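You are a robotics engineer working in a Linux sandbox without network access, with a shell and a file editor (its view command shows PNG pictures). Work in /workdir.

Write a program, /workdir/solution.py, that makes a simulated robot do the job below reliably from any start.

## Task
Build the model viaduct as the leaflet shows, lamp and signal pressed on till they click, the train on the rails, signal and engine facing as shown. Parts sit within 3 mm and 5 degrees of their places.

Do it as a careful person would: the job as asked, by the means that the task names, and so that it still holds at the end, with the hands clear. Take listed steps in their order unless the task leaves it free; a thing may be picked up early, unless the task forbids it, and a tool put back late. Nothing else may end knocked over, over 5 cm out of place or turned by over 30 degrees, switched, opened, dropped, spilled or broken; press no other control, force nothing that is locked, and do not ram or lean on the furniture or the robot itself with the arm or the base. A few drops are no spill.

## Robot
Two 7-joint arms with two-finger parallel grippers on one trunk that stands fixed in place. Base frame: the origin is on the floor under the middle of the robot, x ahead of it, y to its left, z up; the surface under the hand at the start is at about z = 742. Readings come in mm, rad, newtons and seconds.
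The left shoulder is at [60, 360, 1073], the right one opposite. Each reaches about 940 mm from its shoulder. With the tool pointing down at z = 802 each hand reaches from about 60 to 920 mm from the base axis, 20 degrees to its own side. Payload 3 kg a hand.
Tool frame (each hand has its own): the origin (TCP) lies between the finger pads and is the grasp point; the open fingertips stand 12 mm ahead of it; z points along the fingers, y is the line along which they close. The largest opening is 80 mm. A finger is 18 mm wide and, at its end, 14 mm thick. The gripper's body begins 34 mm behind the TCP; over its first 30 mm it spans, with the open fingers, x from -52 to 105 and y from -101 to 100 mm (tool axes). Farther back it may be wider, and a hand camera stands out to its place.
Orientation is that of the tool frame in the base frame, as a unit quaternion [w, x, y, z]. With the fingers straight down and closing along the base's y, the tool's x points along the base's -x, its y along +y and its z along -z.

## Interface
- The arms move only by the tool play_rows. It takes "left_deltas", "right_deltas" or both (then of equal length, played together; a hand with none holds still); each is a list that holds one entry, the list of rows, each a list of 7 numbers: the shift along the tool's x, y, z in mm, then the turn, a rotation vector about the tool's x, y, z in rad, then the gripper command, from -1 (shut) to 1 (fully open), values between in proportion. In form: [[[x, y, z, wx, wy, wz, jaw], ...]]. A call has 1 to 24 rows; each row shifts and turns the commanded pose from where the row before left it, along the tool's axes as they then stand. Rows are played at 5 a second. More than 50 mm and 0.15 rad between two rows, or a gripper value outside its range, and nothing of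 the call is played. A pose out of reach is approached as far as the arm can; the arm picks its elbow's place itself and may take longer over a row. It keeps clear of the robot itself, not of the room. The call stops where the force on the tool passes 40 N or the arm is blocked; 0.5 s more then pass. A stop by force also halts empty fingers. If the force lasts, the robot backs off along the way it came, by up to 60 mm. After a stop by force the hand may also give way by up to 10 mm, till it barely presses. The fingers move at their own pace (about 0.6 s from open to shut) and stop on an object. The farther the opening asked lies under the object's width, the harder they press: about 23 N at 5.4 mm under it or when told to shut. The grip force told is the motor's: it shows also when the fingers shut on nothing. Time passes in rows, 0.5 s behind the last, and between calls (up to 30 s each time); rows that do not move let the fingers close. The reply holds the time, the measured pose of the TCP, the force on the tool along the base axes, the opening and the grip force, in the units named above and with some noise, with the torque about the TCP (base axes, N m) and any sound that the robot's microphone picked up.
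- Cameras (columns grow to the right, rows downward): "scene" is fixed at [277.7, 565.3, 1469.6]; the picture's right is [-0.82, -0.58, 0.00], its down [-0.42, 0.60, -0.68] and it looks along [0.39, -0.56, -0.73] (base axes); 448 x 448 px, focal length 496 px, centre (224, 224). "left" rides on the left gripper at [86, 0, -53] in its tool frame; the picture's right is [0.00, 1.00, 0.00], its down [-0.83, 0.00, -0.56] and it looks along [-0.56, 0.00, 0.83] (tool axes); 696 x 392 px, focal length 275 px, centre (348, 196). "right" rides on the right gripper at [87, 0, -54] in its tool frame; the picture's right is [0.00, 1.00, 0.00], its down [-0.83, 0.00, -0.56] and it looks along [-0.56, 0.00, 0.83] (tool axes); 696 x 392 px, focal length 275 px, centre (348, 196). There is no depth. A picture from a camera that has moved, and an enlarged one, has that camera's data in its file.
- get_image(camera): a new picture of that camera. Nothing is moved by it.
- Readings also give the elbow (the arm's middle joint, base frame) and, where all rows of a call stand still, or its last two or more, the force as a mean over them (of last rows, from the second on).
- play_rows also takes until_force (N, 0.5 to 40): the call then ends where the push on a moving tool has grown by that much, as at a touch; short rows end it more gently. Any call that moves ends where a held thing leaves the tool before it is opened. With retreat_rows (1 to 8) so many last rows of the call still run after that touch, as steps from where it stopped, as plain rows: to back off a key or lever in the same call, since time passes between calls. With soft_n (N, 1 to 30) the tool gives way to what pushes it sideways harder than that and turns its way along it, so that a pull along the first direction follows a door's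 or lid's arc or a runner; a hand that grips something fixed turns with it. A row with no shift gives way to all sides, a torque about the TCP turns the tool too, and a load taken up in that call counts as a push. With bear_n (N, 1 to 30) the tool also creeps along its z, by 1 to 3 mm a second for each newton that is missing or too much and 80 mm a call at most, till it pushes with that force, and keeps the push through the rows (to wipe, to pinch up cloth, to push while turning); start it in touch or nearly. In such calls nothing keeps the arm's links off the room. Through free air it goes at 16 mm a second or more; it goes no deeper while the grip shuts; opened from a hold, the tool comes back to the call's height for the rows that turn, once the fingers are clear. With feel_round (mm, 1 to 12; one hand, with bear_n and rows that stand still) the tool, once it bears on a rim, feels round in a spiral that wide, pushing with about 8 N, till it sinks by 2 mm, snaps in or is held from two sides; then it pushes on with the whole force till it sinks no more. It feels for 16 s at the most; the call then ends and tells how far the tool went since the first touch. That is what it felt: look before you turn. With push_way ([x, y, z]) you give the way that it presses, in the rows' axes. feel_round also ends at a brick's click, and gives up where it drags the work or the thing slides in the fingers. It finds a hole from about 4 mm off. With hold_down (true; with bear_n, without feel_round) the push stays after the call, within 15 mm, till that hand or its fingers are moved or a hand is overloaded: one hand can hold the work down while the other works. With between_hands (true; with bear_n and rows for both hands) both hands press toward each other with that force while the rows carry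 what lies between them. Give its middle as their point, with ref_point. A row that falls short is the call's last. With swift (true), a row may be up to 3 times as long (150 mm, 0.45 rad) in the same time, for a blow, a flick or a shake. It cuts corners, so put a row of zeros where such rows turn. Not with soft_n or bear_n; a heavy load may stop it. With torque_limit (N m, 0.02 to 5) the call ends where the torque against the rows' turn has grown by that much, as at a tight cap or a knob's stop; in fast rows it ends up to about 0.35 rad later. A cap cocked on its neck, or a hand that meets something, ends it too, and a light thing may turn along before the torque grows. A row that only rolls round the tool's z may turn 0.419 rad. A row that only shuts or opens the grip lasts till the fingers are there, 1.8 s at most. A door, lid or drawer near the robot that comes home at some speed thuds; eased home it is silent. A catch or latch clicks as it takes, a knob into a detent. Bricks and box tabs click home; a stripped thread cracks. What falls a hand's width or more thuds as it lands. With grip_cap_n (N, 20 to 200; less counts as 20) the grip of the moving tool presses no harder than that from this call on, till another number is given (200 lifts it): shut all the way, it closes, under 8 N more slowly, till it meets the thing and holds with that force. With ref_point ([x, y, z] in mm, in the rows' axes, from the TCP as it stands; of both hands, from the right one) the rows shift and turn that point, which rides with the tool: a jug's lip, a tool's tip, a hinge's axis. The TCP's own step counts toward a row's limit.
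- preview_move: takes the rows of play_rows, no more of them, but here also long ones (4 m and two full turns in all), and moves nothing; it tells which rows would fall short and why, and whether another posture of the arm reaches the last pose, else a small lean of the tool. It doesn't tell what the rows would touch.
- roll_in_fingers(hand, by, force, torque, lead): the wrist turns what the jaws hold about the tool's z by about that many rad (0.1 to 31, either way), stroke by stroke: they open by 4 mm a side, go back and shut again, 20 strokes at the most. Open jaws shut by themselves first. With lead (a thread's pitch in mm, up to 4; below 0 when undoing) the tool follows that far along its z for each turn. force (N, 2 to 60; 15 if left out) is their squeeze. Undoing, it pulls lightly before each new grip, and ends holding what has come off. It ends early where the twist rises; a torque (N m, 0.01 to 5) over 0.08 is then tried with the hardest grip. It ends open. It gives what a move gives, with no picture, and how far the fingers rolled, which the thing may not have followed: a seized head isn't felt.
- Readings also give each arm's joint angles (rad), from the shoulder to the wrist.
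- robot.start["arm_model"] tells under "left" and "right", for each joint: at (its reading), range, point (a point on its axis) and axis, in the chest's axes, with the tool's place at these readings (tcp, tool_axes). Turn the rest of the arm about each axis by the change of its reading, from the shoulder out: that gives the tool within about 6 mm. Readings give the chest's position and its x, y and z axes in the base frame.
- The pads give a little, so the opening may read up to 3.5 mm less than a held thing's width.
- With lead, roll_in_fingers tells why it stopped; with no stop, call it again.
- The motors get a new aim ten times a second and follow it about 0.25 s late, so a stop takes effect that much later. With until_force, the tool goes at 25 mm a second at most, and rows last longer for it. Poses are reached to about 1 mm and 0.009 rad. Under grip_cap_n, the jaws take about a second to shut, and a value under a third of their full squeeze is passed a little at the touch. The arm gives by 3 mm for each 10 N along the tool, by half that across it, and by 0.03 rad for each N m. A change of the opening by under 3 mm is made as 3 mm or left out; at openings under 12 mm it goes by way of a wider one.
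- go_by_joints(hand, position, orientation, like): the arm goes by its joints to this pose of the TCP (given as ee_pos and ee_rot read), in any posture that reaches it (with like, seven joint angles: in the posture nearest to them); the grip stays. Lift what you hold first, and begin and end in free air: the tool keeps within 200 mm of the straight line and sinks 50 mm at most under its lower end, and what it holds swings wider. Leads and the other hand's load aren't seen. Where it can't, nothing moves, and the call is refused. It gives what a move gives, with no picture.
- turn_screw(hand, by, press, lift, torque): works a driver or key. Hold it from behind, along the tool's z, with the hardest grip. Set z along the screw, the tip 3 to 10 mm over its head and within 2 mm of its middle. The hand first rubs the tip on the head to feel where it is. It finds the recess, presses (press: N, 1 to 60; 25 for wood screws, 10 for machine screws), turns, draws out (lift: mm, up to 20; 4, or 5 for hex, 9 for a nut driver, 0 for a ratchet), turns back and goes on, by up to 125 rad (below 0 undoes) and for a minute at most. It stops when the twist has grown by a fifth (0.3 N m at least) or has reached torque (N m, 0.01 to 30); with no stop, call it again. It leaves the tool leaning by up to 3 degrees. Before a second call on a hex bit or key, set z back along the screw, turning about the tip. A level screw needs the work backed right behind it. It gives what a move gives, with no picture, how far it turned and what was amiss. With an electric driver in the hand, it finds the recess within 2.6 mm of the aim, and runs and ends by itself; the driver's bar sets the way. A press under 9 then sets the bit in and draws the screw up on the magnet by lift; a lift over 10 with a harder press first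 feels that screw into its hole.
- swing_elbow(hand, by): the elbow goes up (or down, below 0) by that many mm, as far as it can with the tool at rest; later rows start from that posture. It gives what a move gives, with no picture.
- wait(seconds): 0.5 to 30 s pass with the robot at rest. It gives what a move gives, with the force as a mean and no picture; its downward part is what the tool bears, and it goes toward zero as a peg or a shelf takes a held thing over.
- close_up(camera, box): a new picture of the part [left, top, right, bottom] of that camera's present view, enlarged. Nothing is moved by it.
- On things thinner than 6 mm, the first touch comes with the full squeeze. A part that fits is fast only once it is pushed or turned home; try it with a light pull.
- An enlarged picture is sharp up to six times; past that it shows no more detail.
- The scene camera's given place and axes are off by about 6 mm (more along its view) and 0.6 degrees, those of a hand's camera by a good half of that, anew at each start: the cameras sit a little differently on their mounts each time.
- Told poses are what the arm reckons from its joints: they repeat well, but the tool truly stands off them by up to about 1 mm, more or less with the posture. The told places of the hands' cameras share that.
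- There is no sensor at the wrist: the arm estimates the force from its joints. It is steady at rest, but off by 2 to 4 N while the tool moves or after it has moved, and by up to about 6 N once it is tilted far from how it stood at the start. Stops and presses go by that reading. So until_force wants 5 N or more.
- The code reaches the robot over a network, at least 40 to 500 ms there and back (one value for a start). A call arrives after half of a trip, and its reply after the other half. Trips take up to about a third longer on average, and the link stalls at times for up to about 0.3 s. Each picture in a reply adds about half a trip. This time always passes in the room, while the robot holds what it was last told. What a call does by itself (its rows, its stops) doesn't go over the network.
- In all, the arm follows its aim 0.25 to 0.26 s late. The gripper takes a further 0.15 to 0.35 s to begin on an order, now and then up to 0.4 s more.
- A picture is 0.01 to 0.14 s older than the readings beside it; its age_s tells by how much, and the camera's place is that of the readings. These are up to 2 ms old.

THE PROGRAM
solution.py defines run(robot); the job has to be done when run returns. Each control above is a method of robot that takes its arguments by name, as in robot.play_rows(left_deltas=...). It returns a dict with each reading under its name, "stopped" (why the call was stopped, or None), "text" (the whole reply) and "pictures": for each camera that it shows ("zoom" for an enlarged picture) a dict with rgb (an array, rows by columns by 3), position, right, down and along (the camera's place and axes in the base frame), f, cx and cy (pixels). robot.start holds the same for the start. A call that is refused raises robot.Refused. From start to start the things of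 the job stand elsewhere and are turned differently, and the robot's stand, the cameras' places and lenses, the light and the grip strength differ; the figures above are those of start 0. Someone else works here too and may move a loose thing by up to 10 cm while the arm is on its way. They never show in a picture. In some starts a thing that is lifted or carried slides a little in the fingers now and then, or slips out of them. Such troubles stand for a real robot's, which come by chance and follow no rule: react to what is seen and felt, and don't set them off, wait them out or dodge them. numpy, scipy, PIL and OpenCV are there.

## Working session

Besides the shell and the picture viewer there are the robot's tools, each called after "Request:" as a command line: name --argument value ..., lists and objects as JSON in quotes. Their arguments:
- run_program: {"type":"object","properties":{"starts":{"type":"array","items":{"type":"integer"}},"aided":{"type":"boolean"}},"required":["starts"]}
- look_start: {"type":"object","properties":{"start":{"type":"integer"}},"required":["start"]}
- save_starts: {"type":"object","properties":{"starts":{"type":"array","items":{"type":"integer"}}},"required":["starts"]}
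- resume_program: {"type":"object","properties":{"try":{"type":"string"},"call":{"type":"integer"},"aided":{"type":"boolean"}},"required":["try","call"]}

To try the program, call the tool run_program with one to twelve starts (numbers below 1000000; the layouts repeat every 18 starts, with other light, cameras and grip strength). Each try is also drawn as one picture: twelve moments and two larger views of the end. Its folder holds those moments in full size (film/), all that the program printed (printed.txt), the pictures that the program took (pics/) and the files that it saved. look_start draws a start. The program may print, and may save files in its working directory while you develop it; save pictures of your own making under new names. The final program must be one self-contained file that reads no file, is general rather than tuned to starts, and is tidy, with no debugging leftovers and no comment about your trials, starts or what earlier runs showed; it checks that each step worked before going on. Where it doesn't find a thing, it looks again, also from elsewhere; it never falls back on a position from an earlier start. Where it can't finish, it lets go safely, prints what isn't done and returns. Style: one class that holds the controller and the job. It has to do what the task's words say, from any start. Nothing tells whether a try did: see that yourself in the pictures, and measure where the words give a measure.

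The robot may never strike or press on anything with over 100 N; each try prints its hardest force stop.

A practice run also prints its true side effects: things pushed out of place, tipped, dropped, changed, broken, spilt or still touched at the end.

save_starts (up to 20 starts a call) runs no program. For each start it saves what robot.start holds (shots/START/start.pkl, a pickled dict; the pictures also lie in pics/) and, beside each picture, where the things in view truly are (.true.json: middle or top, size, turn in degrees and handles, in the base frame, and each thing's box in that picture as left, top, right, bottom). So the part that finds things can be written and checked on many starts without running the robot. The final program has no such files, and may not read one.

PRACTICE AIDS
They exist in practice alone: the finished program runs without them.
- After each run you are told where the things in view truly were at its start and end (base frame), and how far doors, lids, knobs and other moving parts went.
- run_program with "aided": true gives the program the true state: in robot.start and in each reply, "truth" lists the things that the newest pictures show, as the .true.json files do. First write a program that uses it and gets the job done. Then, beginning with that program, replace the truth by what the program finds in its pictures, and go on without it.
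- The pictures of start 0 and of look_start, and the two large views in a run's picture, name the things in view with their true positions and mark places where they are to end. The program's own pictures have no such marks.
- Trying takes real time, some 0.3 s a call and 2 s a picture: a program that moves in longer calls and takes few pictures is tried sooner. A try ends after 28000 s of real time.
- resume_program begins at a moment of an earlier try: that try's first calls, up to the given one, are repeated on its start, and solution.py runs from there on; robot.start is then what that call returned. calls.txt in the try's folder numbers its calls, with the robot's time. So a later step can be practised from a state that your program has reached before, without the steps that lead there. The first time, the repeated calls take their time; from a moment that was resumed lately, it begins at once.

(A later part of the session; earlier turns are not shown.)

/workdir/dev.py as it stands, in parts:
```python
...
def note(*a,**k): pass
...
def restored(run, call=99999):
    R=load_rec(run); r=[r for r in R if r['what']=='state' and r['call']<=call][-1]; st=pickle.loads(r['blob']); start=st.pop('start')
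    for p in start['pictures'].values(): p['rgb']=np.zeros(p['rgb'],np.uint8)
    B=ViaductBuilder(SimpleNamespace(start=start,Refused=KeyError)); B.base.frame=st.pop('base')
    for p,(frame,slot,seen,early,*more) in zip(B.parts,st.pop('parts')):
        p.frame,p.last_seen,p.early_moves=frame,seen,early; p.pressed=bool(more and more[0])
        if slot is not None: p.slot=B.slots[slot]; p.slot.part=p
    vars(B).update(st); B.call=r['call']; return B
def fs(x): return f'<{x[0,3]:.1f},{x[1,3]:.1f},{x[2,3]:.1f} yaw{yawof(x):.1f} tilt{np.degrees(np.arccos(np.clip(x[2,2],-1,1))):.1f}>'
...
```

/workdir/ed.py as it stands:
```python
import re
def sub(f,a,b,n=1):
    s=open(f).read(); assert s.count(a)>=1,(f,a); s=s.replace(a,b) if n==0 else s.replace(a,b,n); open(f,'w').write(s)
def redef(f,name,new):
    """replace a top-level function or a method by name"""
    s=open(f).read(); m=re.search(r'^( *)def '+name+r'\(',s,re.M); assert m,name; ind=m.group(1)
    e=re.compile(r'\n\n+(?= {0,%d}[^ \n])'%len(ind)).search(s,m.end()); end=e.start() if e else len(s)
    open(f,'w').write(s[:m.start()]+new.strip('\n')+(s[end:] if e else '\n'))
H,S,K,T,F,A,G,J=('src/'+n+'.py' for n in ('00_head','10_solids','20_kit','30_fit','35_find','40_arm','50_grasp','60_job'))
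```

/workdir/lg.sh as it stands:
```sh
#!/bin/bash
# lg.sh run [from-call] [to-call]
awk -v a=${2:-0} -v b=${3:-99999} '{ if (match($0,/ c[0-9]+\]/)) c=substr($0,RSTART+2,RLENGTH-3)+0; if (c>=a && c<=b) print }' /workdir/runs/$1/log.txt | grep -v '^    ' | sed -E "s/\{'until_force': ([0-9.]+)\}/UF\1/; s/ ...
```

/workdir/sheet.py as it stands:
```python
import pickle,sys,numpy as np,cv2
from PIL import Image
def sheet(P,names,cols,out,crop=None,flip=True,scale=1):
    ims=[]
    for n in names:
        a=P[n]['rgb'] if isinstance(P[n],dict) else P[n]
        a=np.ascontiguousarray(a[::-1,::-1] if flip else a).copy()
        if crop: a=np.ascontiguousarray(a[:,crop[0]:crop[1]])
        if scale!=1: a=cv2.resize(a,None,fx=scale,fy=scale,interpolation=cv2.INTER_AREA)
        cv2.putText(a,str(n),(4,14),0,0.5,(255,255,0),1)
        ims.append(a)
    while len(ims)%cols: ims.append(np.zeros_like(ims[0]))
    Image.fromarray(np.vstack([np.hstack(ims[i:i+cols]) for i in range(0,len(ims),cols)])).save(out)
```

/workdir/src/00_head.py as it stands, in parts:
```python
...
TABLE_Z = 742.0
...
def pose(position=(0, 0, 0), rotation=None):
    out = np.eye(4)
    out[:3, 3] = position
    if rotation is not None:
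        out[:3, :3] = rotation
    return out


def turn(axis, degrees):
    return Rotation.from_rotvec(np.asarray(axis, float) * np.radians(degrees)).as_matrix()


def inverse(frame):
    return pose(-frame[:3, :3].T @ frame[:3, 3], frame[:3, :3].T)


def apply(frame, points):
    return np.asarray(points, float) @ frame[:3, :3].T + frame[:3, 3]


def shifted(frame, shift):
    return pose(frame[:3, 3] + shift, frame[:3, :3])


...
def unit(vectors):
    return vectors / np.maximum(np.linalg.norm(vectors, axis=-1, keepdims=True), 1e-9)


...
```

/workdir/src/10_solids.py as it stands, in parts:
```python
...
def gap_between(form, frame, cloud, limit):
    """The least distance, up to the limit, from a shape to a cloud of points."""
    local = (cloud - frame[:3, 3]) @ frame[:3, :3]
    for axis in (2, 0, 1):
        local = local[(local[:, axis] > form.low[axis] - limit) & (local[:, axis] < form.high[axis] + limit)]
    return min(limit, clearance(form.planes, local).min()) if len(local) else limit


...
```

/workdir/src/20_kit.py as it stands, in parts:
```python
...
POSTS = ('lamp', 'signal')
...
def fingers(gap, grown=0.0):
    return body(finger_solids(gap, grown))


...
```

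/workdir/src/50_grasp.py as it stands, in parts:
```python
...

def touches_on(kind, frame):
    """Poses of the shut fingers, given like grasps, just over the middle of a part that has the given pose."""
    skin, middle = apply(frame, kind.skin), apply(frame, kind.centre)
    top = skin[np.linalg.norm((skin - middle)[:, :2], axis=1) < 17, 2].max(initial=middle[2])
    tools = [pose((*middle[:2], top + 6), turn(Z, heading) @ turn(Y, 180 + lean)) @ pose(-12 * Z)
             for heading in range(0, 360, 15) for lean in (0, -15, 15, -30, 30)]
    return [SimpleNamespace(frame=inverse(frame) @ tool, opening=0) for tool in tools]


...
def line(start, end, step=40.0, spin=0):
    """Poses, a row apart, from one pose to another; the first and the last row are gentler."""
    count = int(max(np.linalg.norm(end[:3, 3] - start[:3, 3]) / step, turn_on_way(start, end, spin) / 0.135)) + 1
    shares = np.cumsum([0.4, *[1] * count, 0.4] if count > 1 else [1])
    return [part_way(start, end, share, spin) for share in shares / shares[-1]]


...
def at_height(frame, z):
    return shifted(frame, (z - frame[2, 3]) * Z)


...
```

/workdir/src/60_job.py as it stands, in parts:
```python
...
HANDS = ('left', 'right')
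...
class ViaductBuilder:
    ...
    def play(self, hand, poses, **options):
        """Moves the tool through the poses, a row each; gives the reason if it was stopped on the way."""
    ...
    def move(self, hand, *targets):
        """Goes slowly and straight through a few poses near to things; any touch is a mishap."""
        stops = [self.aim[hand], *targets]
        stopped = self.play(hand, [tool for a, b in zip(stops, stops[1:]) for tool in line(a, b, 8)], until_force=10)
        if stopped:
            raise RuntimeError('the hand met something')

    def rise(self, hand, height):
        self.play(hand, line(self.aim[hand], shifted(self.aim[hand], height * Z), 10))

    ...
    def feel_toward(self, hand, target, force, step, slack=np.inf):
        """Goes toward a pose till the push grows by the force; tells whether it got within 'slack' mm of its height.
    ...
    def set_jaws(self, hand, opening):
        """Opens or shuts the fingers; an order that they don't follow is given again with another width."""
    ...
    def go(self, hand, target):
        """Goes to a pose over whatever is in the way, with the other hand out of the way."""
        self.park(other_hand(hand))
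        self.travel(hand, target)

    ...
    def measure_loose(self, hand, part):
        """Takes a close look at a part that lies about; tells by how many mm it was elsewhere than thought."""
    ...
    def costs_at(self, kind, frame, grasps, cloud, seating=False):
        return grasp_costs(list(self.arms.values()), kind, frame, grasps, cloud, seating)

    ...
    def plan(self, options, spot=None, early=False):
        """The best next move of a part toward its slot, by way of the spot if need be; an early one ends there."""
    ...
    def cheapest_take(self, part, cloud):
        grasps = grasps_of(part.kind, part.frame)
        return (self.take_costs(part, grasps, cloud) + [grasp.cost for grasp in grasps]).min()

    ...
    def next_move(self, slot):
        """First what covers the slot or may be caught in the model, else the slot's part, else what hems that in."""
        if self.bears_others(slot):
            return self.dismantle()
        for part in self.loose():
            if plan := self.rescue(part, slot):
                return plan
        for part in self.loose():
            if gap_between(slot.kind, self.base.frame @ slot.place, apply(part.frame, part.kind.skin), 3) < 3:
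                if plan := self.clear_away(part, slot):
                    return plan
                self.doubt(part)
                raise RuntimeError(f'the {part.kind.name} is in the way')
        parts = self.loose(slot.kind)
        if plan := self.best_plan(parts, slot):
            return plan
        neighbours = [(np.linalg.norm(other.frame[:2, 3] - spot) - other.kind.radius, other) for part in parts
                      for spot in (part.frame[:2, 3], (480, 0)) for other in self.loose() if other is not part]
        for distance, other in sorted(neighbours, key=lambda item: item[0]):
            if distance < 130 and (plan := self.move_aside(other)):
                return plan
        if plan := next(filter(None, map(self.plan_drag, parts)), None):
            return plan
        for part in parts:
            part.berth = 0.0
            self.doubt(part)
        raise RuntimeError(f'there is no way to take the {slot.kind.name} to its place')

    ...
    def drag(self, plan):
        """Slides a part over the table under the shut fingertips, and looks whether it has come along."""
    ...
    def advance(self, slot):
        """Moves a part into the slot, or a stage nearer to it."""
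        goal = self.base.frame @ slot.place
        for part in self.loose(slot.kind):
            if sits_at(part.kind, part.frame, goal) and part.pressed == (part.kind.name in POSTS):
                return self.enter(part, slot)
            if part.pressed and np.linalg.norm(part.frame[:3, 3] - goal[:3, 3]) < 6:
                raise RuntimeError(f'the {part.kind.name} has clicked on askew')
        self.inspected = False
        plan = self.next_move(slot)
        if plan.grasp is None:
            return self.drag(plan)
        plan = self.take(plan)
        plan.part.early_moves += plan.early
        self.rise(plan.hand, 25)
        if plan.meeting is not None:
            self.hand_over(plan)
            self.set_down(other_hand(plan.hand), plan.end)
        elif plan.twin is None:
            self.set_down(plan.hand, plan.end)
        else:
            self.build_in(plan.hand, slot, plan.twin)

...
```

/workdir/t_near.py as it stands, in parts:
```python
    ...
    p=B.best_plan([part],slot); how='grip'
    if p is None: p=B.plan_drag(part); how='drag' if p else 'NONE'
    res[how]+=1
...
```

```bash
cd /workdir && W=170 ./lg.sh 053_start109 455 500 | grep -vE 'review|built' | head -50; python build.py resume 049_start106 401; cat stop.txt >> solution.py
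```

```text
[c455] state 112
[c455] DRAG signal left 3.06 <531.1,-101.6,779.8 yaw-165.0 tilt165.0> [-77.3 20.7 0. ]
[c456] play l 1 t=985 [ 379.5 479.5 1059.6] err [-0.2 -0.4 -0.1] 0.26 F [2.9, 1.3, 1.6] gap 0.00 el 1370 
[c457] play r 24 t=991 [ 424.9 -344.7 995.9] err [-0.9 -0. 0.4] 0.30 F [1.6, 3.6, -0.8] gap 63.20 el 1382 
[c458] play r 13 t=994 [ 379.2 -479.8 1059.9] err [-0.8 0.2 -0.1] 0.34 F [1.7, 2.4, -1.9] gap 63.20 el 1372 
[c459] play l 21 t=999 [ 532.6 -102. 810.5] err [ 1.5 -0.4 0.7] 0.27 F [-1.7, 0.5, 0.9] gap 0.00 el 1266 
[c460] play l 6 UF10 t=1001 [ 531.8 -101.4 780. ] err [0.7 0.2 0.2] 0.27 F [1.6, 1.4, 1.4] gap 0.00 el 1248 
[c461] play l 17 UF7 t=1004 [ 532.7 -102.3 769.4] err [ 1.6 -0.7 0. ] 0.27 F [0.8, -0.3, 2.7] gap 0.00 el 1241 STOP12
[c462] play l 23 UF25 t=1009 [455.4 -81.6 765.5] err [ 1.6 -0.7 0.6] 0.27 F [2.1, -1.4, -0.3] gap 0.00 el 1276 
[c463] play l 10 t=1012 [455.1 -81. 836.2] err [ 1.3 -0.1 1.3] 0.24 F [-0.6, -0.6, -0.3] gap 0.00 el 1316 
[c464] play l 1 t=1014 [455.4 -81.1 836. ] err [ 1.1 -0.2 0.6] 0.24 F [-0.7, -0.4, 1.0] gap 79.50 el 1316 
[c465] loose v0 signal 0.02 <456.9,-105.0,750.7 yaw-91.9 tilt94.3> d [0.7 3.7 0.2] [-0. 0.2 4. ]
[c465] better 0.02 <456.9,-105.0,750.7 yaw-91.9 tilt94.3>
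[c465] MISHAP the signal is not where it was
[c466] play l 7 t=1016 [455.8 -81.1 880.8] err [ 1.1 -0.1 0.1] 0.24 F [-0.8, 0.0, -1.0] gap 79.50 el 1334 
[c466] state 127
[c467] play l 16 t=1020 [ 378.9 479.9 1058.7] err [-1.1 -0.1 -1.3] 0.16 F [-0.7, -1.8, -0.7] gap 79.50 el 1365 
[c468] play r 11 t=1023 [ 396.9 -80.4 1006. ] err [0.6 0.5 0.2] 0.35 F [2.6, -1.0, -1.4] gap 63.20 el 1397 
[c470] play r 14 t=1027 [ 459.3 -96.2 1012.7] err [ 0.8 -0.1 0.2] 0.25 F [0.8, 0.7, -2.3] gap 63.20 el 1389 
[c472] play r 14 t=1031 [ 464.5 -80.3 1012.9] err [0.2 0.4 0. ] 0.53 F [0.7, 1.2, -1.0] gap 63.20 el 1399 
[c473] found signal 0.79 <516.1,-124.9,751.4 yaw-18.8 tilt96.9>
[c473] state 240
[c473] DRAG signal left 2.77 <521.5,-97.6,774.9 yaw-180.0 tilt180.0> [-77.3 20.7 0. ]
[c474] play l 1 t=1055 [ 378.7 480.3 1058.6] err [-0.9 0.3 -0.9] 0.16 F [0.8, -0.3, -0.1] gap 0.00 el 1365 
[c475] play r 24 t=1060 [ 406.8 -349.1 1044.4] err [-0.8 0. -0.2] 0.49 F [2.3, 2.2, -1.4] gap 63.20 el 1372 
[c476] play r 12 t=1064 [ 379.2 -479.6 1059.9] err [-0.8 0.4 -0.1] 0.38 F [1.6, 3.1, -0.6] gap 63.20 el 1374 
[c477] play l 20 t=1068 [522.2 -97. 805.1] err [0.7 0.6 0.2] 0.00 F [0.1, -0.8, 2.3] gap 0.00 el 1265 
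[c478] play l 6 UF10 t=1070 [521.6 -97.7 775. ] err [ 0.1 -0.1 0.1] 0.11 F [0.6, -0.7, 1.1] gap 0.00 el 1249 
[c479] play l 17 UF7 t=1073 [522.2 -98.8 767.8] err [ 0.7 -1.2 0. ] 0.11 F [0.0, -0.1, 0.3] gap 0.00 el 1244 STOP11
[c480] play l 23 UF25 t=1078 [444.9 -77.2 763.1] err [ 0.7 -0.3 -0.2] 0.11 F [1.6, -0.9, -1.1] gap 0.00 el 1279 
[c481] play l 10 t=1081 [444.2 -76.8 833.4] err [-0. 0.1 0.1] 0.16 F [1.3, 0.0, -1.7] gap 0.00 el 1318 
[c482] play l 1 t=1083 [444.1 -76.8 833.3] err [-0.1 0.1 -0. ] 0.16 F [1.3, 0.1, -1.6] gap 79.80 el 1317 
[c483] loose v4 signal 0.00 <431.9,-102.6,751.4 yaw-26.1 tilt97.0> d [-4.2 1. -0. ] [-0.1 -0.1 -7.3]
[c483] better 0.00 <431.9,-102.6,751.4 yaw-26.1 tilt97.0>
[c483] MISHAP the signal is not where it was
[c484] play l 7 t=1086 [444.7 -76.3 878.5] err [0.5 0.5 0.2] 0.16 F [0.1, -0.9, -2.7] gap 79.80 el 1337 
[c484] state 240
[c485] play l 16 t=1090 [ 378.4 479.3 1059.6] err [-1.6 -0.7 -0.4] 0.16 F [-0.6, -0.4, -0.8] gap 79.80 el 1362 
[c486] play l 1 t=1090 [ 378.5 479.3 1059.6] err [-0.8 -0.4 -0.2] 0.16 F [-0.9, -0.1, -0.7] gap 79.80 el 1362 
[c487] straighten left None
[c488] play r 11 t=1095 [ 389.2 -104. 1005.4] err [ 0.5 -0.4 -0.4] 0.36 F [1.3, 2.0, -2.7] gap 63.20 el 1395 
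[c490] play r 14 t=1099 [ 452.7 -91.2 1012.4] err [ 1.2 -0.2 -0.1] 0.12 F [-0.3, 2.0, -1.9] gap 63.20 el 1394 
[c492] play r 14 t=1102 [ 450.3 -74. 1012.1] err [ 0.1 0.6 -0.8] 0.13 F [0.6, 1.9, -0.4] gap 63.20 el 1399 
[c493] found signal 0.82 <516.2,-125.7,751.4 yaw-18.5 tilt96.8>
[c493] state 240
[c493] DRAG signal left 2.77 <521.4,-98.4,774.9 yaw-180.0 tilt180.0> [-69.3 40. 0. ]
[c494] play l 1 t=1128 [ 380.1 479.8 1060.1] err [ 0.7 -0.3 0. ] 0.00 F [0.2, 1.0, 0.1] gap 0.00 el 1375 
[c495] play r 24 t=1134 [ 404.9 -332.7 1043.2] err [-0.7 -0.4 0.5] 0.52 F [1.4, 1.4, -0.1] gap 63.20 el 1375 
[c496] play r 14 t=1137 [ 379.2 -480.2 1060. ] err [-0.8 -0.2 0. ] 0.47 F [1.8, 3.1, -1.2] gap 63.20 el 1371 
[c497] play l 20 t=1142 [522.2 -98.6 804.8] err [ 0.8 -0.2 -0.1] 0.00 F [0.0, -0.9, 0.9] gap 0.00 el 1252 
resume at call 393
2779 lines
```

Request:
resume_program --try "049_start106" --call 393

```text
start 106: the program ran to its end; ended at 990 s after 36 calls; force stops 0; side effects: via deck is still touched; picture: runs/054_start106/film.png
truly, at the start (base frame, mm): scenic river base middle [628.0, -70.0, 750.0], turned -92.0 degrees; tall brick abutment middle [746.0, 246.0, 789.0], turned 117.0 degrees; brick pier middle [681.0, 148.0, 771.0], turned 162.0 degrees; long brick parapet middle [558.0, -337.0, 751.0], turned -83.0 degrees; tall brick abutment middle [611.0, 112.0, 789.0], turned 19.0 degrees; brick pier middle [604.0, 277.0, 771.0], turned -77.0 degrees; long brick parapet middle [689.0, -268.0, 751.0], turned -179.0 degrees; brick arch middle [497.0, 292.0, 762.0], turned 21.0 degrees; brick arch middle [479.0, 140.0, 761.0], turned 6.0 degrees; brick arch middle [603.0, 196.0, 762.0], turned -117.0 degrees; viaduct deck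 middle [513.0, -65.0, 753.0], turned -90.0 degrees; railway track middle [503.0, -325.0, 748.0], turned -91.0 degrees; model steam engine middle [742.0, -114.0, 762.0], turned -58.0 degrees; model coal wagon middle [703.0, -401.0, 756.0], turned 107.0 degrees; model lineside hut middle [745.0, 182.0, 757.0], turned -104.0 degrees; model lamp post middle [747.0, -41.0, 748.0], turned 75.0 degrees
truly, at the end (base frame, mm): scenic river base middle [628.0, -70.0, 750.0], turned -92.0 degrees; tall brick abutment middle [631.0, 36.0, 799.0], turned 88.0 degrees; brick pier middle [627.0, -104.0, 781.0], turned 88.0 degrees; long brick parapet middle [558.0, -337.0, 751.0], turned -83.0 degrees; tall brick abutment middle [625.0, -176.0, 799.0], turned -92.0 degrees; brick pier middle [629.0, -35.0, 781.0], turned -92.0 degrees; long brick parapet middle [689.0, -268.0, 751.0], turned -179.0 degrees; brick arch middle [630.0, 1.0, 826.0], turned 88.0 degrees; brick arch middle [628.0, -69.0, 826.0], turned 89.0 degrees; brick arch middle [625.0, -139.0, 826.0], turned 88.0 degrees; viaduct deck middle [485.0, -92.0, 778.0], turned -90.0 degrees; railway track middle [503.0, -325.0, 748.0], turned -91.0 degrees; model steam engine middle [403.0, -240.0, 760.0], turned -90.0 degrees; model coal wagon middle [703.0, -401.0, 756.0], turned 107.0 degrees; model lineside hut middle [586.0, 1.0, 767.0], turned -92.0 degrees; model lamp post middle [428.0, 90.0, 764.0], turned -135.0 degrees
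CRASH ^^^^^^^^^^^^^^^^^
  File "solution.py", line 2614, in advance
    plan = self.take(plan)
  File "solution.py", line 2783, in _take_once
    _take(self, plan); self.rise(plan.hand, 25); raise KeyError('taken')
                                                 ^^^^^^^^^^^^^^^^^^^^^^^
KeyError: 'taken'
```

```bash
cd /workdir && W=170 ./lg.sh 054_start106 402 500 | grep -vE 'review|built' | head -40
```

```text
[c402] state 204
[c402] DRAG deck left 1.56 <526.6,-93.3,776.4 yaw180.0 tilt180.0> [-45. 0. 0.]
[c403] play l 1 t=935 [ 379.7 479.4 1060.9] err [-0.1 -0.3 0.4] 0.41 F [1.7, -0.4, 0.7] gap 0.00 el 1370 
[c404] play r 12 t=938 [ 382.3 -482.4 1057.7] err [ 2.3 -2.4 -2.3] 0.73 F [0.2, 0.8, -1.2] gap 62.70 el 1359 
[c405] play r 1 t=939 [ 382.6 -482.3 1057.6] err [ 1.2 -0.8 -1. ] 0.68 F [0.1, 0.7, -1.1] gap 62.70 el 1361 
[c406] straighten right None
[c407] play l 20 t=945 [525.4 -93.2 804.9] err [-1.2 0.1 -1.5] 0.20 F [1.4, -0.8, 1.4] gap 0.00 el 1263 
[c408] play l 6 UF10 t=947 [525.8 -92.7 775.8] err [-0.8 0.6 -0.6] 0.20 F [1.0, -1.0, -0.1] gap 0.00 el 1248 
[c409] play l 17 UF7 t=950 [526.5 -92.9 765.2] err [-0.1 0.4 0. ] 0.20 F [0.4, -1.4, 1.5] gap 0.00 el 1241 STOP12
[c410] play l 15 UF25 t=954 [484.5 -93.2 765.1] err [2.9 0.1 4.4] 0.36 F [7.0, -0.6, 6.5] gap 0.00 el 1258 
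[c411] play l 10 t=956 [481.6 -92.8 830.6] err [-0. 0.5 -0.1] 0.20 F [1.0, 0.3, -1.4] gap 0.00 el 1296 
[c412] play l 1 t=958 [481.4 -92.9 831.1] err [-0.2 0.2 0.4] 0.20 F [1.3, 0.4, -0.8] gap 79.70 el 1296 
[c413] loose v4 deck 0.72 <484.6,-92.4,741.9 yaw-90.6 tilt0.1> d [ 0.1 0.8 -1.2] [-0.5 0.7 1.7]
[c413] better 0.72 <484.6,-92.4,741.9 yaw-90.6 tilt0.1>
[c413] state 204
[c414] play l 8 t=963 [620.5 7.6 991.2] err [0.5 0.1 0.3] 0.40 F [0.2, -0.7, -0.5] gap 79.70 el 1303 
[c416] play l 12 t=966 [620.5 -7.2 991.5] err [ 0. -0.6 0.6] 0.25 F [1.9, -0.9, 0.0] gap 79.70 el 1314 
[c418] play l 15 t=971 [ 379.5 479.5 1060.6] err [-0.5 -0.5 0.6] 0.32 F [1.7, -2.2, -0.2] gap 79.70 el 1368 
[c419] play r 12 t=974 [ 616.3 -132.2 990.7] err [ 0.1 0.1 -0.1] 0.10 F [-1.1, 0.5, -1.3] gap 62.70 el 1350 
[c421] play r 12 t=977 [ 616.5 -145.7 991.4] err [-0.1 0.8 0.6] 0.17 F [0.3, 1.1, -0.6] gap 62.70 el 1344 
[c422] state 211
[c422] PLAN deck right cost 0.14 w 58.20 lean 0 0 from <484.6,-92.4,741.9 yaw-90.6 tilt0.1> to slot
[c423] play r 1 t=979 [ 616.2 -146.7 990.8] err [-0.3 -0.5 -0.3] 0.17 F [-0.1, 1.1, 0.0] gap 66.90 el 1344 
[c424] play r 14 t=983 [ 484.6 -109.8 806.5] err [ 0.2 0.6 -0.4] 0.24 F [0.5, 1.1, -0.5] gap 66.90 el 1329 
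[c425] loose v9 deck 0.85 <485.1,-92.2,742.4 yaw-90.6 tilt0.1> d [0.5 0.2 0.4] [-0.1 -0. -0. ]
[c426] play r 4 UF10 t=985 [ 484.7 -110.1 792.9] err [-0.1 0.1 0.5] 0.24 F [-0.2, 1.1, -0.6] gap 66.90 el 1321 
[c427] play r 9 UF7 t=987 [ 485.1 -109.9 757.5] err [0.2 0.3 0.1] 0.29 F [0.0, 0.6, 0.2] gap 66.90 el 1299 
[c428] play r 1 t=989 [ 484.8 -109.9 757.5] err [-0.1 0.3 0.1] 0.29 F [-0.7, 0.9, 0.9] gap 57.60 el 1299 
[c429] play r 5 t=990 [ 484.7 -109.5 782.6] err [-0.2 0.6 0.2] 0.29 F [-0.1, -1.1, -4.0] gap 57.60 el 1315 
[c429] Traceback (most recent call last):
 File "solution.py", line 2772, in run
 File "solution.py", line 2761, in _restore
 File "solution.py", line 2702, in run
 File "solution.py", line 2690, in build
 File "solution.py", line 2614, in advance
 File "solution.py", line 2783, in _take_once
KeyError: 'taken'

[c429] rss 211 cpu 24.89
```

```bash
cd /workdir && cat > e90.py <<'EOF'
from ed import *
redef(J,'plan_drag','''    def plan_slide(self, part):
        """A move in which the shut fingers slide a part to where there is room to grip it; or None."""
        kind, cloud = part.kind, self.cloud([part])
        room, best = gap_between(kind, part.frame, cloud, 4) - 1, SimpleNamespace(cost=np.inf)
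        for distance, heading in product((30, 50, 80, 130, 200), range(0, 360, 15)):
            shift = distance * turn(Z, heading) @ X
            way = [shifted(part.frame, share * shift) for share in np.linspace(0, 1, 17)]
            if any(gap_between(kind, frame, cloud, 4) <= room for frame in way):
                continue
            cost = self.cheapest_take(SimpleNamespace(kind=kind, frame=way[-1], berth=0), cloud)
            cost += distance / 30 + self.random.random()
            touches = touches_for(kind, part.frame, unit(shift)) if cost < best.cost else []
            costs = np.zeros((len(HANDS), len(touches)))
            for frame in way[::4]:
                keep = np.flatnonzero(np.isfinite(costs).any(0))
                touches = [touches[i] for i in keep]
                costs = np.maximum(costs[:, keep], self.costs_at(kind, frame, touches, cloud))
            for (hand, i), more in np.ndenumerate(costs):
                if cost + more + touches[i].cost < best.cost:
                    best = SimpleNamespace(cost=cost + more + touches[i].cost, part=part, hand=HANDS[hand], grasp=None,
                                           touch=touches[i], shift=shift)
        return best if np.isfinite(best.cost) else None
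''')
redef(G,'touches_on','''def touches_for(kind, frame, way):
    """Poses of the shut fingers, given like grasps, from which they can go down to slide a part in a direction.

    They push from behind, just clear of the table, or they are pressed on top; a post rolls away from under them.
    """
    middle = apply(frame, kind.centre)
    skin, ground = apply(frame, kind.skin) - middle, np.r_[middle[:2], TABLE_Z]
    top = skin[np.linalg.norm(skin[:, :2], axis=1) < 17, 2].max(initial=0)
    rear = (skin @ -way)[np.abs(skin @ np.cross(Z, way)) < 15].max(initial=0)
    spots = [(middle + top * Z, 4.5, 3 + 12 * (kind.name in POSTS)),
             *((ground - (rear + back) * way, -1.5, rear / 15) for back in (8, 12, 18))]
    turns = [turn(Z, heading) @ turn(Y, 180 + lean) for heading in range(0, 360, 15) for lean in (0, -20, 20)]
    return [SimpleNamespace(frame=inverse(frame) @ pose(spot + 6 * Z, rotation) @ pose(-12 * Z), opening=0,
                            press=press, cost=cost) for spot, press, cost in spots for rotation in turns]
''')
redef(J,'drag','''    def slide(self, plan):
        """Slides a part over the table with the shut fingers, and looks whether it has come along."""
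        hand, part, tool = plan.hand, plan.part, plan.part.frame @ plan.touch.frame
        note('SLIDE', part.kind.name, hand, plan.cost, tool, plan.touch.press, plan.shift) #D
        self.set_jaws(hand, 0)
        self.go(hand, shifted(tool, 30 * Z))
        self.move(hand, shifted(tool, 15 * Z))
        self.feel_toward(hand, shifted(tool, -21 * Z), 7, 1.5)
        start = at_height(tool, self.tool(hand)[2, 3] - plan.touch.press)
        self.play(hand, [start, *line(start, shifted(start, plan.shift), 4)], until_force=25)
        part.frame = shifted(part.frame, (self.tool(hand) - tool)[:3, 3] * (1, 1, 0))
        self.rise(hand, 70)
        self.set_jaws(hand, 80)
        self.measure_loose(hand, part)
''')
sub(J,'self.plan_drag','self.plan_slide'); sub(J,'return self.drag(plan)','return self.slide(plan)')
EOF
python e90.py; sed -i 's/plan_drag/plan_slide/; s/getattr(p,.shift.,..)/getattr(p,"shift",""),getattr(getattr(p,"touch",0),"press","")/' t_near.py; cat > d70.py <<'EOF'
from dev import *
for run,call,name in (('049_start106',401,'deck'),('051_start109',455,'signal'),('053_start109',473,'signal')):
    B=restored(run,call); part=[p for p in B.parts if p.kind.name==name][0]; print(B.call,fs(part.frame))
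    t=time.time(); p=B.plan_slide(part); print(time.time()-t,p.cost,p.hand,fs(part.frame@p.touch.frame),p.touch.press,p.shift)
EOF
export OMP_NUM_THREADS=1 OPENBLAS_NUM_THREADS=1; python d70.py
```

```text
393 <526.9,-93.5,743.2 yaw-92.2 tilt0.9>
12.960363149642944 4.81919733567311 left <526.8,-93.6,776.5 yaw180.0 tilt180.0> 4.5 [-48.3   12.94   0.  ]
455 <529.9,-128.5,750.5 yaw-93.3 tilt94.3>
71.47510886192322 7.828301585869124 left <530.1,-56.7,759.3 yaw-165.0 tilt160.0> -1.5 [  -0. -130.    0.]
473 <516.1,-124.9,751.4 yaw-18.8 tilt96.9>
51.80327272415161 4.884430374829496 left <541.1,-96.6,759.3 yaw165.0 tilt160.0> -1.5 [-50.   0.   0.]
```

```bash
cd /workdir && cat > e91.py <<'EOF'
from ed import *
redef(G,'touches_for','''def touches_for(kind, frame, way):
    """Poses of the shut fingers, given like grasps, from which they can go down to slide a part in a direction.

    They push from behind, just clear of the table, or they are pressed on top; a post rolls away from under them.
    """
    skin, middle = apply(frame, kind.skin), apply(frame, kind.centre)
    top = skin[np.linalg.norm((skin - middle)[:, :2], axis=1) < 17, 2].max(initial=middle[2])
    rear = ((middle - skin) @ way)[np.abs((skin - middle) @ np.cross(Z, way)) < 6].max(initial=0)
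    touches = []
    for heading, lean in product(range(0, 360, 15), (0, -15, 15, -30, 30)):
        tool = pose(middle, turn(Z, heading) @ turn(Y, 180 + lean)) @ pose(-12 * Z)
        on_top = shifted(tool, (top + 6 - middle[2]) * Z)
        behind = shifted(tool, (TABLE_Z + 6 - middle[2]) * Z - rear * way)
        while min(gap_between(fingers(0), shifted(behind, rise * Z), skin, 2) for rise in (-4, 8, 20)) < 1.5:
            behind = shifted(behind, -1.5 * way)
        touches += [SimpleNamespace(frame=inverse(frame) @ at, opening=0, press=press, cost=cost) for at, press, cost
                    in ((on_top, 4.5, 3 + 12 * (kind.name in POSTS)), (behind, -1.5, rear / 8))]
    return touches
''')
EOF
python e91.py; export OMP_NUM_THREADS=1 OPENBLAS_NUM_THREADS=1; python d70.py
```

```text
393 <526.9,-93.5,743.2 yaw-92.2 tilt0.9>
18.532912254333496 4.81919733567311 left <526.8,-93.6,776.5 yaw180.0 tilt180.0> 4.5 [-48.3   12.94   0.  ]
455 <529.9,-128.5,750.5 yaw-93.3 tilt94.3>
90.34731364250183 8.805792460228714 left <549.3,-111.4,759.6 yaw-180.0 tilt165.0> -1.5 [-69.28  40.     0.  ]
473 <516.1,-124.9,751.4 yaw-18.8 tilt96.9>
56.50185513496399 5.070509065638994 left <540.2,-103.5,759.6 yaw-180.0 tilt165.0> -1.5 [-48.3   12.94   0.  ]
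```

```bash
cd /workdir && python reflow.py; sed -i "s/raise KeyError('taken')/raise KeyError('probe stops here')/" stop.txt; python build.py resume 051_start109 455; cat stop.txt >> solution.py
```

```text
resume at call 455
2794 lines
```

Request:
resume_program --try "051_start109" --call 455

```text
start 109: the program ran to its end; ended at 1038 s after 17 calls; force stops 0; side effects: via signal is still touched; picture: runs/055_start109/film.png
truly, at the start (base frame, mm): scenic river base middle [620.0, -82.0, 750.0], turned -86.0 degrees; tall brick abutment middle [733.0, 180.0, 789.0], turned -156.0 degrees; brick pier middle [729.0, 275.0, 771.0], turned 61.0 degrees; long brick parapet middle [565.0, -341.0, 751.0], turned -89.0 degrees; tall brick abutment middle [659.0, 207.0, 789.0], turned -148.0 degrees; brick pier middle [624.0, 104.0, 771.0], turned 24.0 degrees; long brick parapet middle [629.0, -335.0, 751.0], turned -85.0 degrees; brick arch middle [473.0, 259.0, 761.0], turned -29.0 degrees; brick arch middle [488.0, 166.0, 762.0], turned 42.0 degrees; brick arch middle [587.0, 210.0, 762.0], turned -86.0 degrees; viaduct deck middle [463.0, -63.0, 752.0], turned -68.0 degrees; railway track middle [514.0, -323.0, 748.0], turned -85.0 degrees; model steam engine middle [710.0, -389.0, 762.0], turned -139.0 degrees; model coal wagon middle [688.0, -317.0, 756.0], turned -170.0 degrees; model lineside hut middle [734.0, 35.0, 757.0], turned -25.0 degrees; model lamp post middle [781.0, -419.0, 748.0], turned -71.0 degrees
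truly, at the end (base frame, mm): scenic river base middle [620.0, -82.0, 750.0], turned -86.0 degrees; tall brick abutment middle [614.0, 24.0, 799.0], turned 93.0 degrees; brick pier middle [618.0, -47.0, 781.0], turned -86.0 degrees; long brick parapet middle [600.0, -84.0, 860.0], turned -86.0 degrees; tall brick abutment middle [627.0, -188.0, 799.0], turned -86.0 degrees; brick pier middle [623.0, -117.0, 781.0], turned 93.0 degrees; long brick parapet middle [643.0, -80.0, 860.0], turned -86.0 degrees; brick arch middle [621.0, -82.0, 826.0], turned -86.0 degrees; brick arch middle [625.0, -152.0, 826.0], turned -86.0 degrees; brick arch middle [616.0, -12.0, 826.0], turned -86.0 degrees; viaduct deck middle [621.0, -82.0, 852.0], turned -86.0 degrees; railway track middle [622.0, -82.0, 858.0], turned -86.0 degrees; model steam engine middle [710.0, -389.0, 762.0], turned -139.0 degrees; model coal wagon middle [688.0, -317.0, 756.0], turned -170.0 degrees; model lineside hut middle [572.0, -15.0, 767.0], turned -87.0 degrees; model lamp post middle [636.0, 22.0, 881.0], turned 94.0 degrees
CRASH n.py", line 2629, in advance
    plan = self.take(plan)
  File "solution.py", line 2798, in _take_once
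    _take(self, plan); self.rise(plan.hand, 25); raise KeyError('probe stops here')
                                                 ^^^^^^^^^^^^^^^^^^^^^^^^^^^^^^^^^^
KeyError: 'probe stops here'
```

```bash
cd /workdir && W=170 ./lg.sh 055_start109 455 600 | grep -vE 'review|built' | head -44
```

```text
[c455] state 111
[c455] SLIDE signal left 8.81 <549.3,-111.4,759.6 yaw-180.0 tilt165.0> -1.50 [-69.3 40. 0. ]
[c456] play l 1 t=992 [ 379.5 479.5 1059.6] err [-0.2 -0.4 -0.1] 0.26 F [3.0, 1.4, 1.5] gap 0.00 el 1370 
[c457] play r 24 t=997 [ 424.9 -345.1 995.8] err [-0.9 -0.4 0.3] 0.30 F [0.4, 0.4, -1.2] gap 63.20 el 1381 
[c458] play r 13 t=1000 [ 379.3 -479.4 1060. ] err [-0.7 0.6 0. ] 0.43 F [3.5, 0.2, -0.3] gap 63.20 el 1372 
[c459] play l 21 t=1006 [ 551.9 -111.3 790.2] err [2.6 0.1 0.6] 0.24 F [0.2, -1.1, 1.2] gap 0.00 el 1247 
[c460] play l 4 UF10 t=1007 [ 550.3 -111.1 774.8] err [1. 0.3 0.2] 0.24 F [0.1, 0.8, 2.7] gap 0.00 el 1239 
[c461] play l 24 UF7 t=1012 [ 549.5 -111.3 755.5] err [0.2 0.1 0. ] 0.24 F [0.2, 0.5, 3.0] gap 0.00 el 1227 STOP19
[c462] play l 24 UF25 t=1017 [479.8 -72.4 756.5] err [-0.2 -1. -0.5] 0.24 F [2.4, -0.6, 2.4] gap 0.00 el 1269 
[c463] play l 10 t=1020 [479.2 -71.7 826.2] err [-0.8 -0.3 -0.8] 0.24 F [0.6, 0.6, -0.1] gap 0.00 el 1309 
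[c464] play l 1 t=1021 [479.2 -72. 826.5] err [-0.5 -0.5 -0.2] 0.24 F [0.8, 0.6, 0.0] gap 79.50 el 1309 
[c465] loose v0 signal 0.07 <462.8,-93.5,750.8 yaw-84.2 tilt94.7> d [-1.9 -3.7 0.1] [-0.5 -0. 8.7]
[c465] better 0.97 <475.2,-108.2,751.2 yaw16.2 tilt92.3>
[c465] state 128
[c465] PLAN signal left cost 23.50 w 4.60 lean 26 66 from <475.2,-108.2,751.2 yaw16.2 tilt92.3> to <430.9,-3.2,740.0 yaw-60.0 tilt0.0>
[c466] play l 1 t=1028 [479.2 -72. 826.5] err [-0.3 -0.3 -0.1] 0.24 F [0.8, 0.7, 0.0] gap 39.50 el 1309 
[c467] play l 12 t=1031 [466.6 -74.4 810.8] err [ 0.3 -0.4 -0.1] 0.40 F [0.9, 0.5, 0.4] gap 39.50 el 1268 
[c468] loose v1 signal 0.95 <476.1,-107.8,751.1 yaw16.2 tilt92.5> d [ 1.1 0.5 -0.4] [ 0.3 -2.3 -0.2]
[c469] play l 4 UF10 t=1033 [465.9 -74.1 796. ] err [ 0.4 -0.1 0.5] 0.46 F [1.2, 0.1, -0.3] gap 39.50 el 1269 
[c470] play l 9 UF7 t=1035 [467.3 -74. 761. ] err [ 0.4 -0.4 0.5] 0.41 F [1.6, -0.8, 2.1] gap 39.50 el 1247 
[c471] play l 1 t=1037 [467.4 -74. 761. ] err [ 0.5 -0.4 0.5] 0.45 F [1.5, -0.8, 2.0] gap 2.50 el 1247 
[c472] play l 5 t=1038 [467.2 -73.8 786.3] err [ 0.1 -0. 0.6] 0.46 F [1.7, 0.7, -0.3] gap 2.50 el 1263 
[c472] Traceback (most recent call last):
 File "solution.py", line 2787, in run
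 File "solution.py", line 2776, in _restore
 File "solution.py", line 2717, in run
 File "solution.py", line 2705, in build
 File "solution.py", line 2629, in advance
 File "solution.py", line 2798, in _take_once
KeyError: 'probe stops here'

[c472] rss 128 cpu 99.57
```

```bash
cd /workdir && python build.py final && python lint.py | tail -3; rm -rf src_055; cp -r src src_055; python build.py
```

```text
2704 lines
unused local mishap in build
unused globals {'run'}
unused methods {'__init__', 'run'} unknown attrs set()
2794 lines
```

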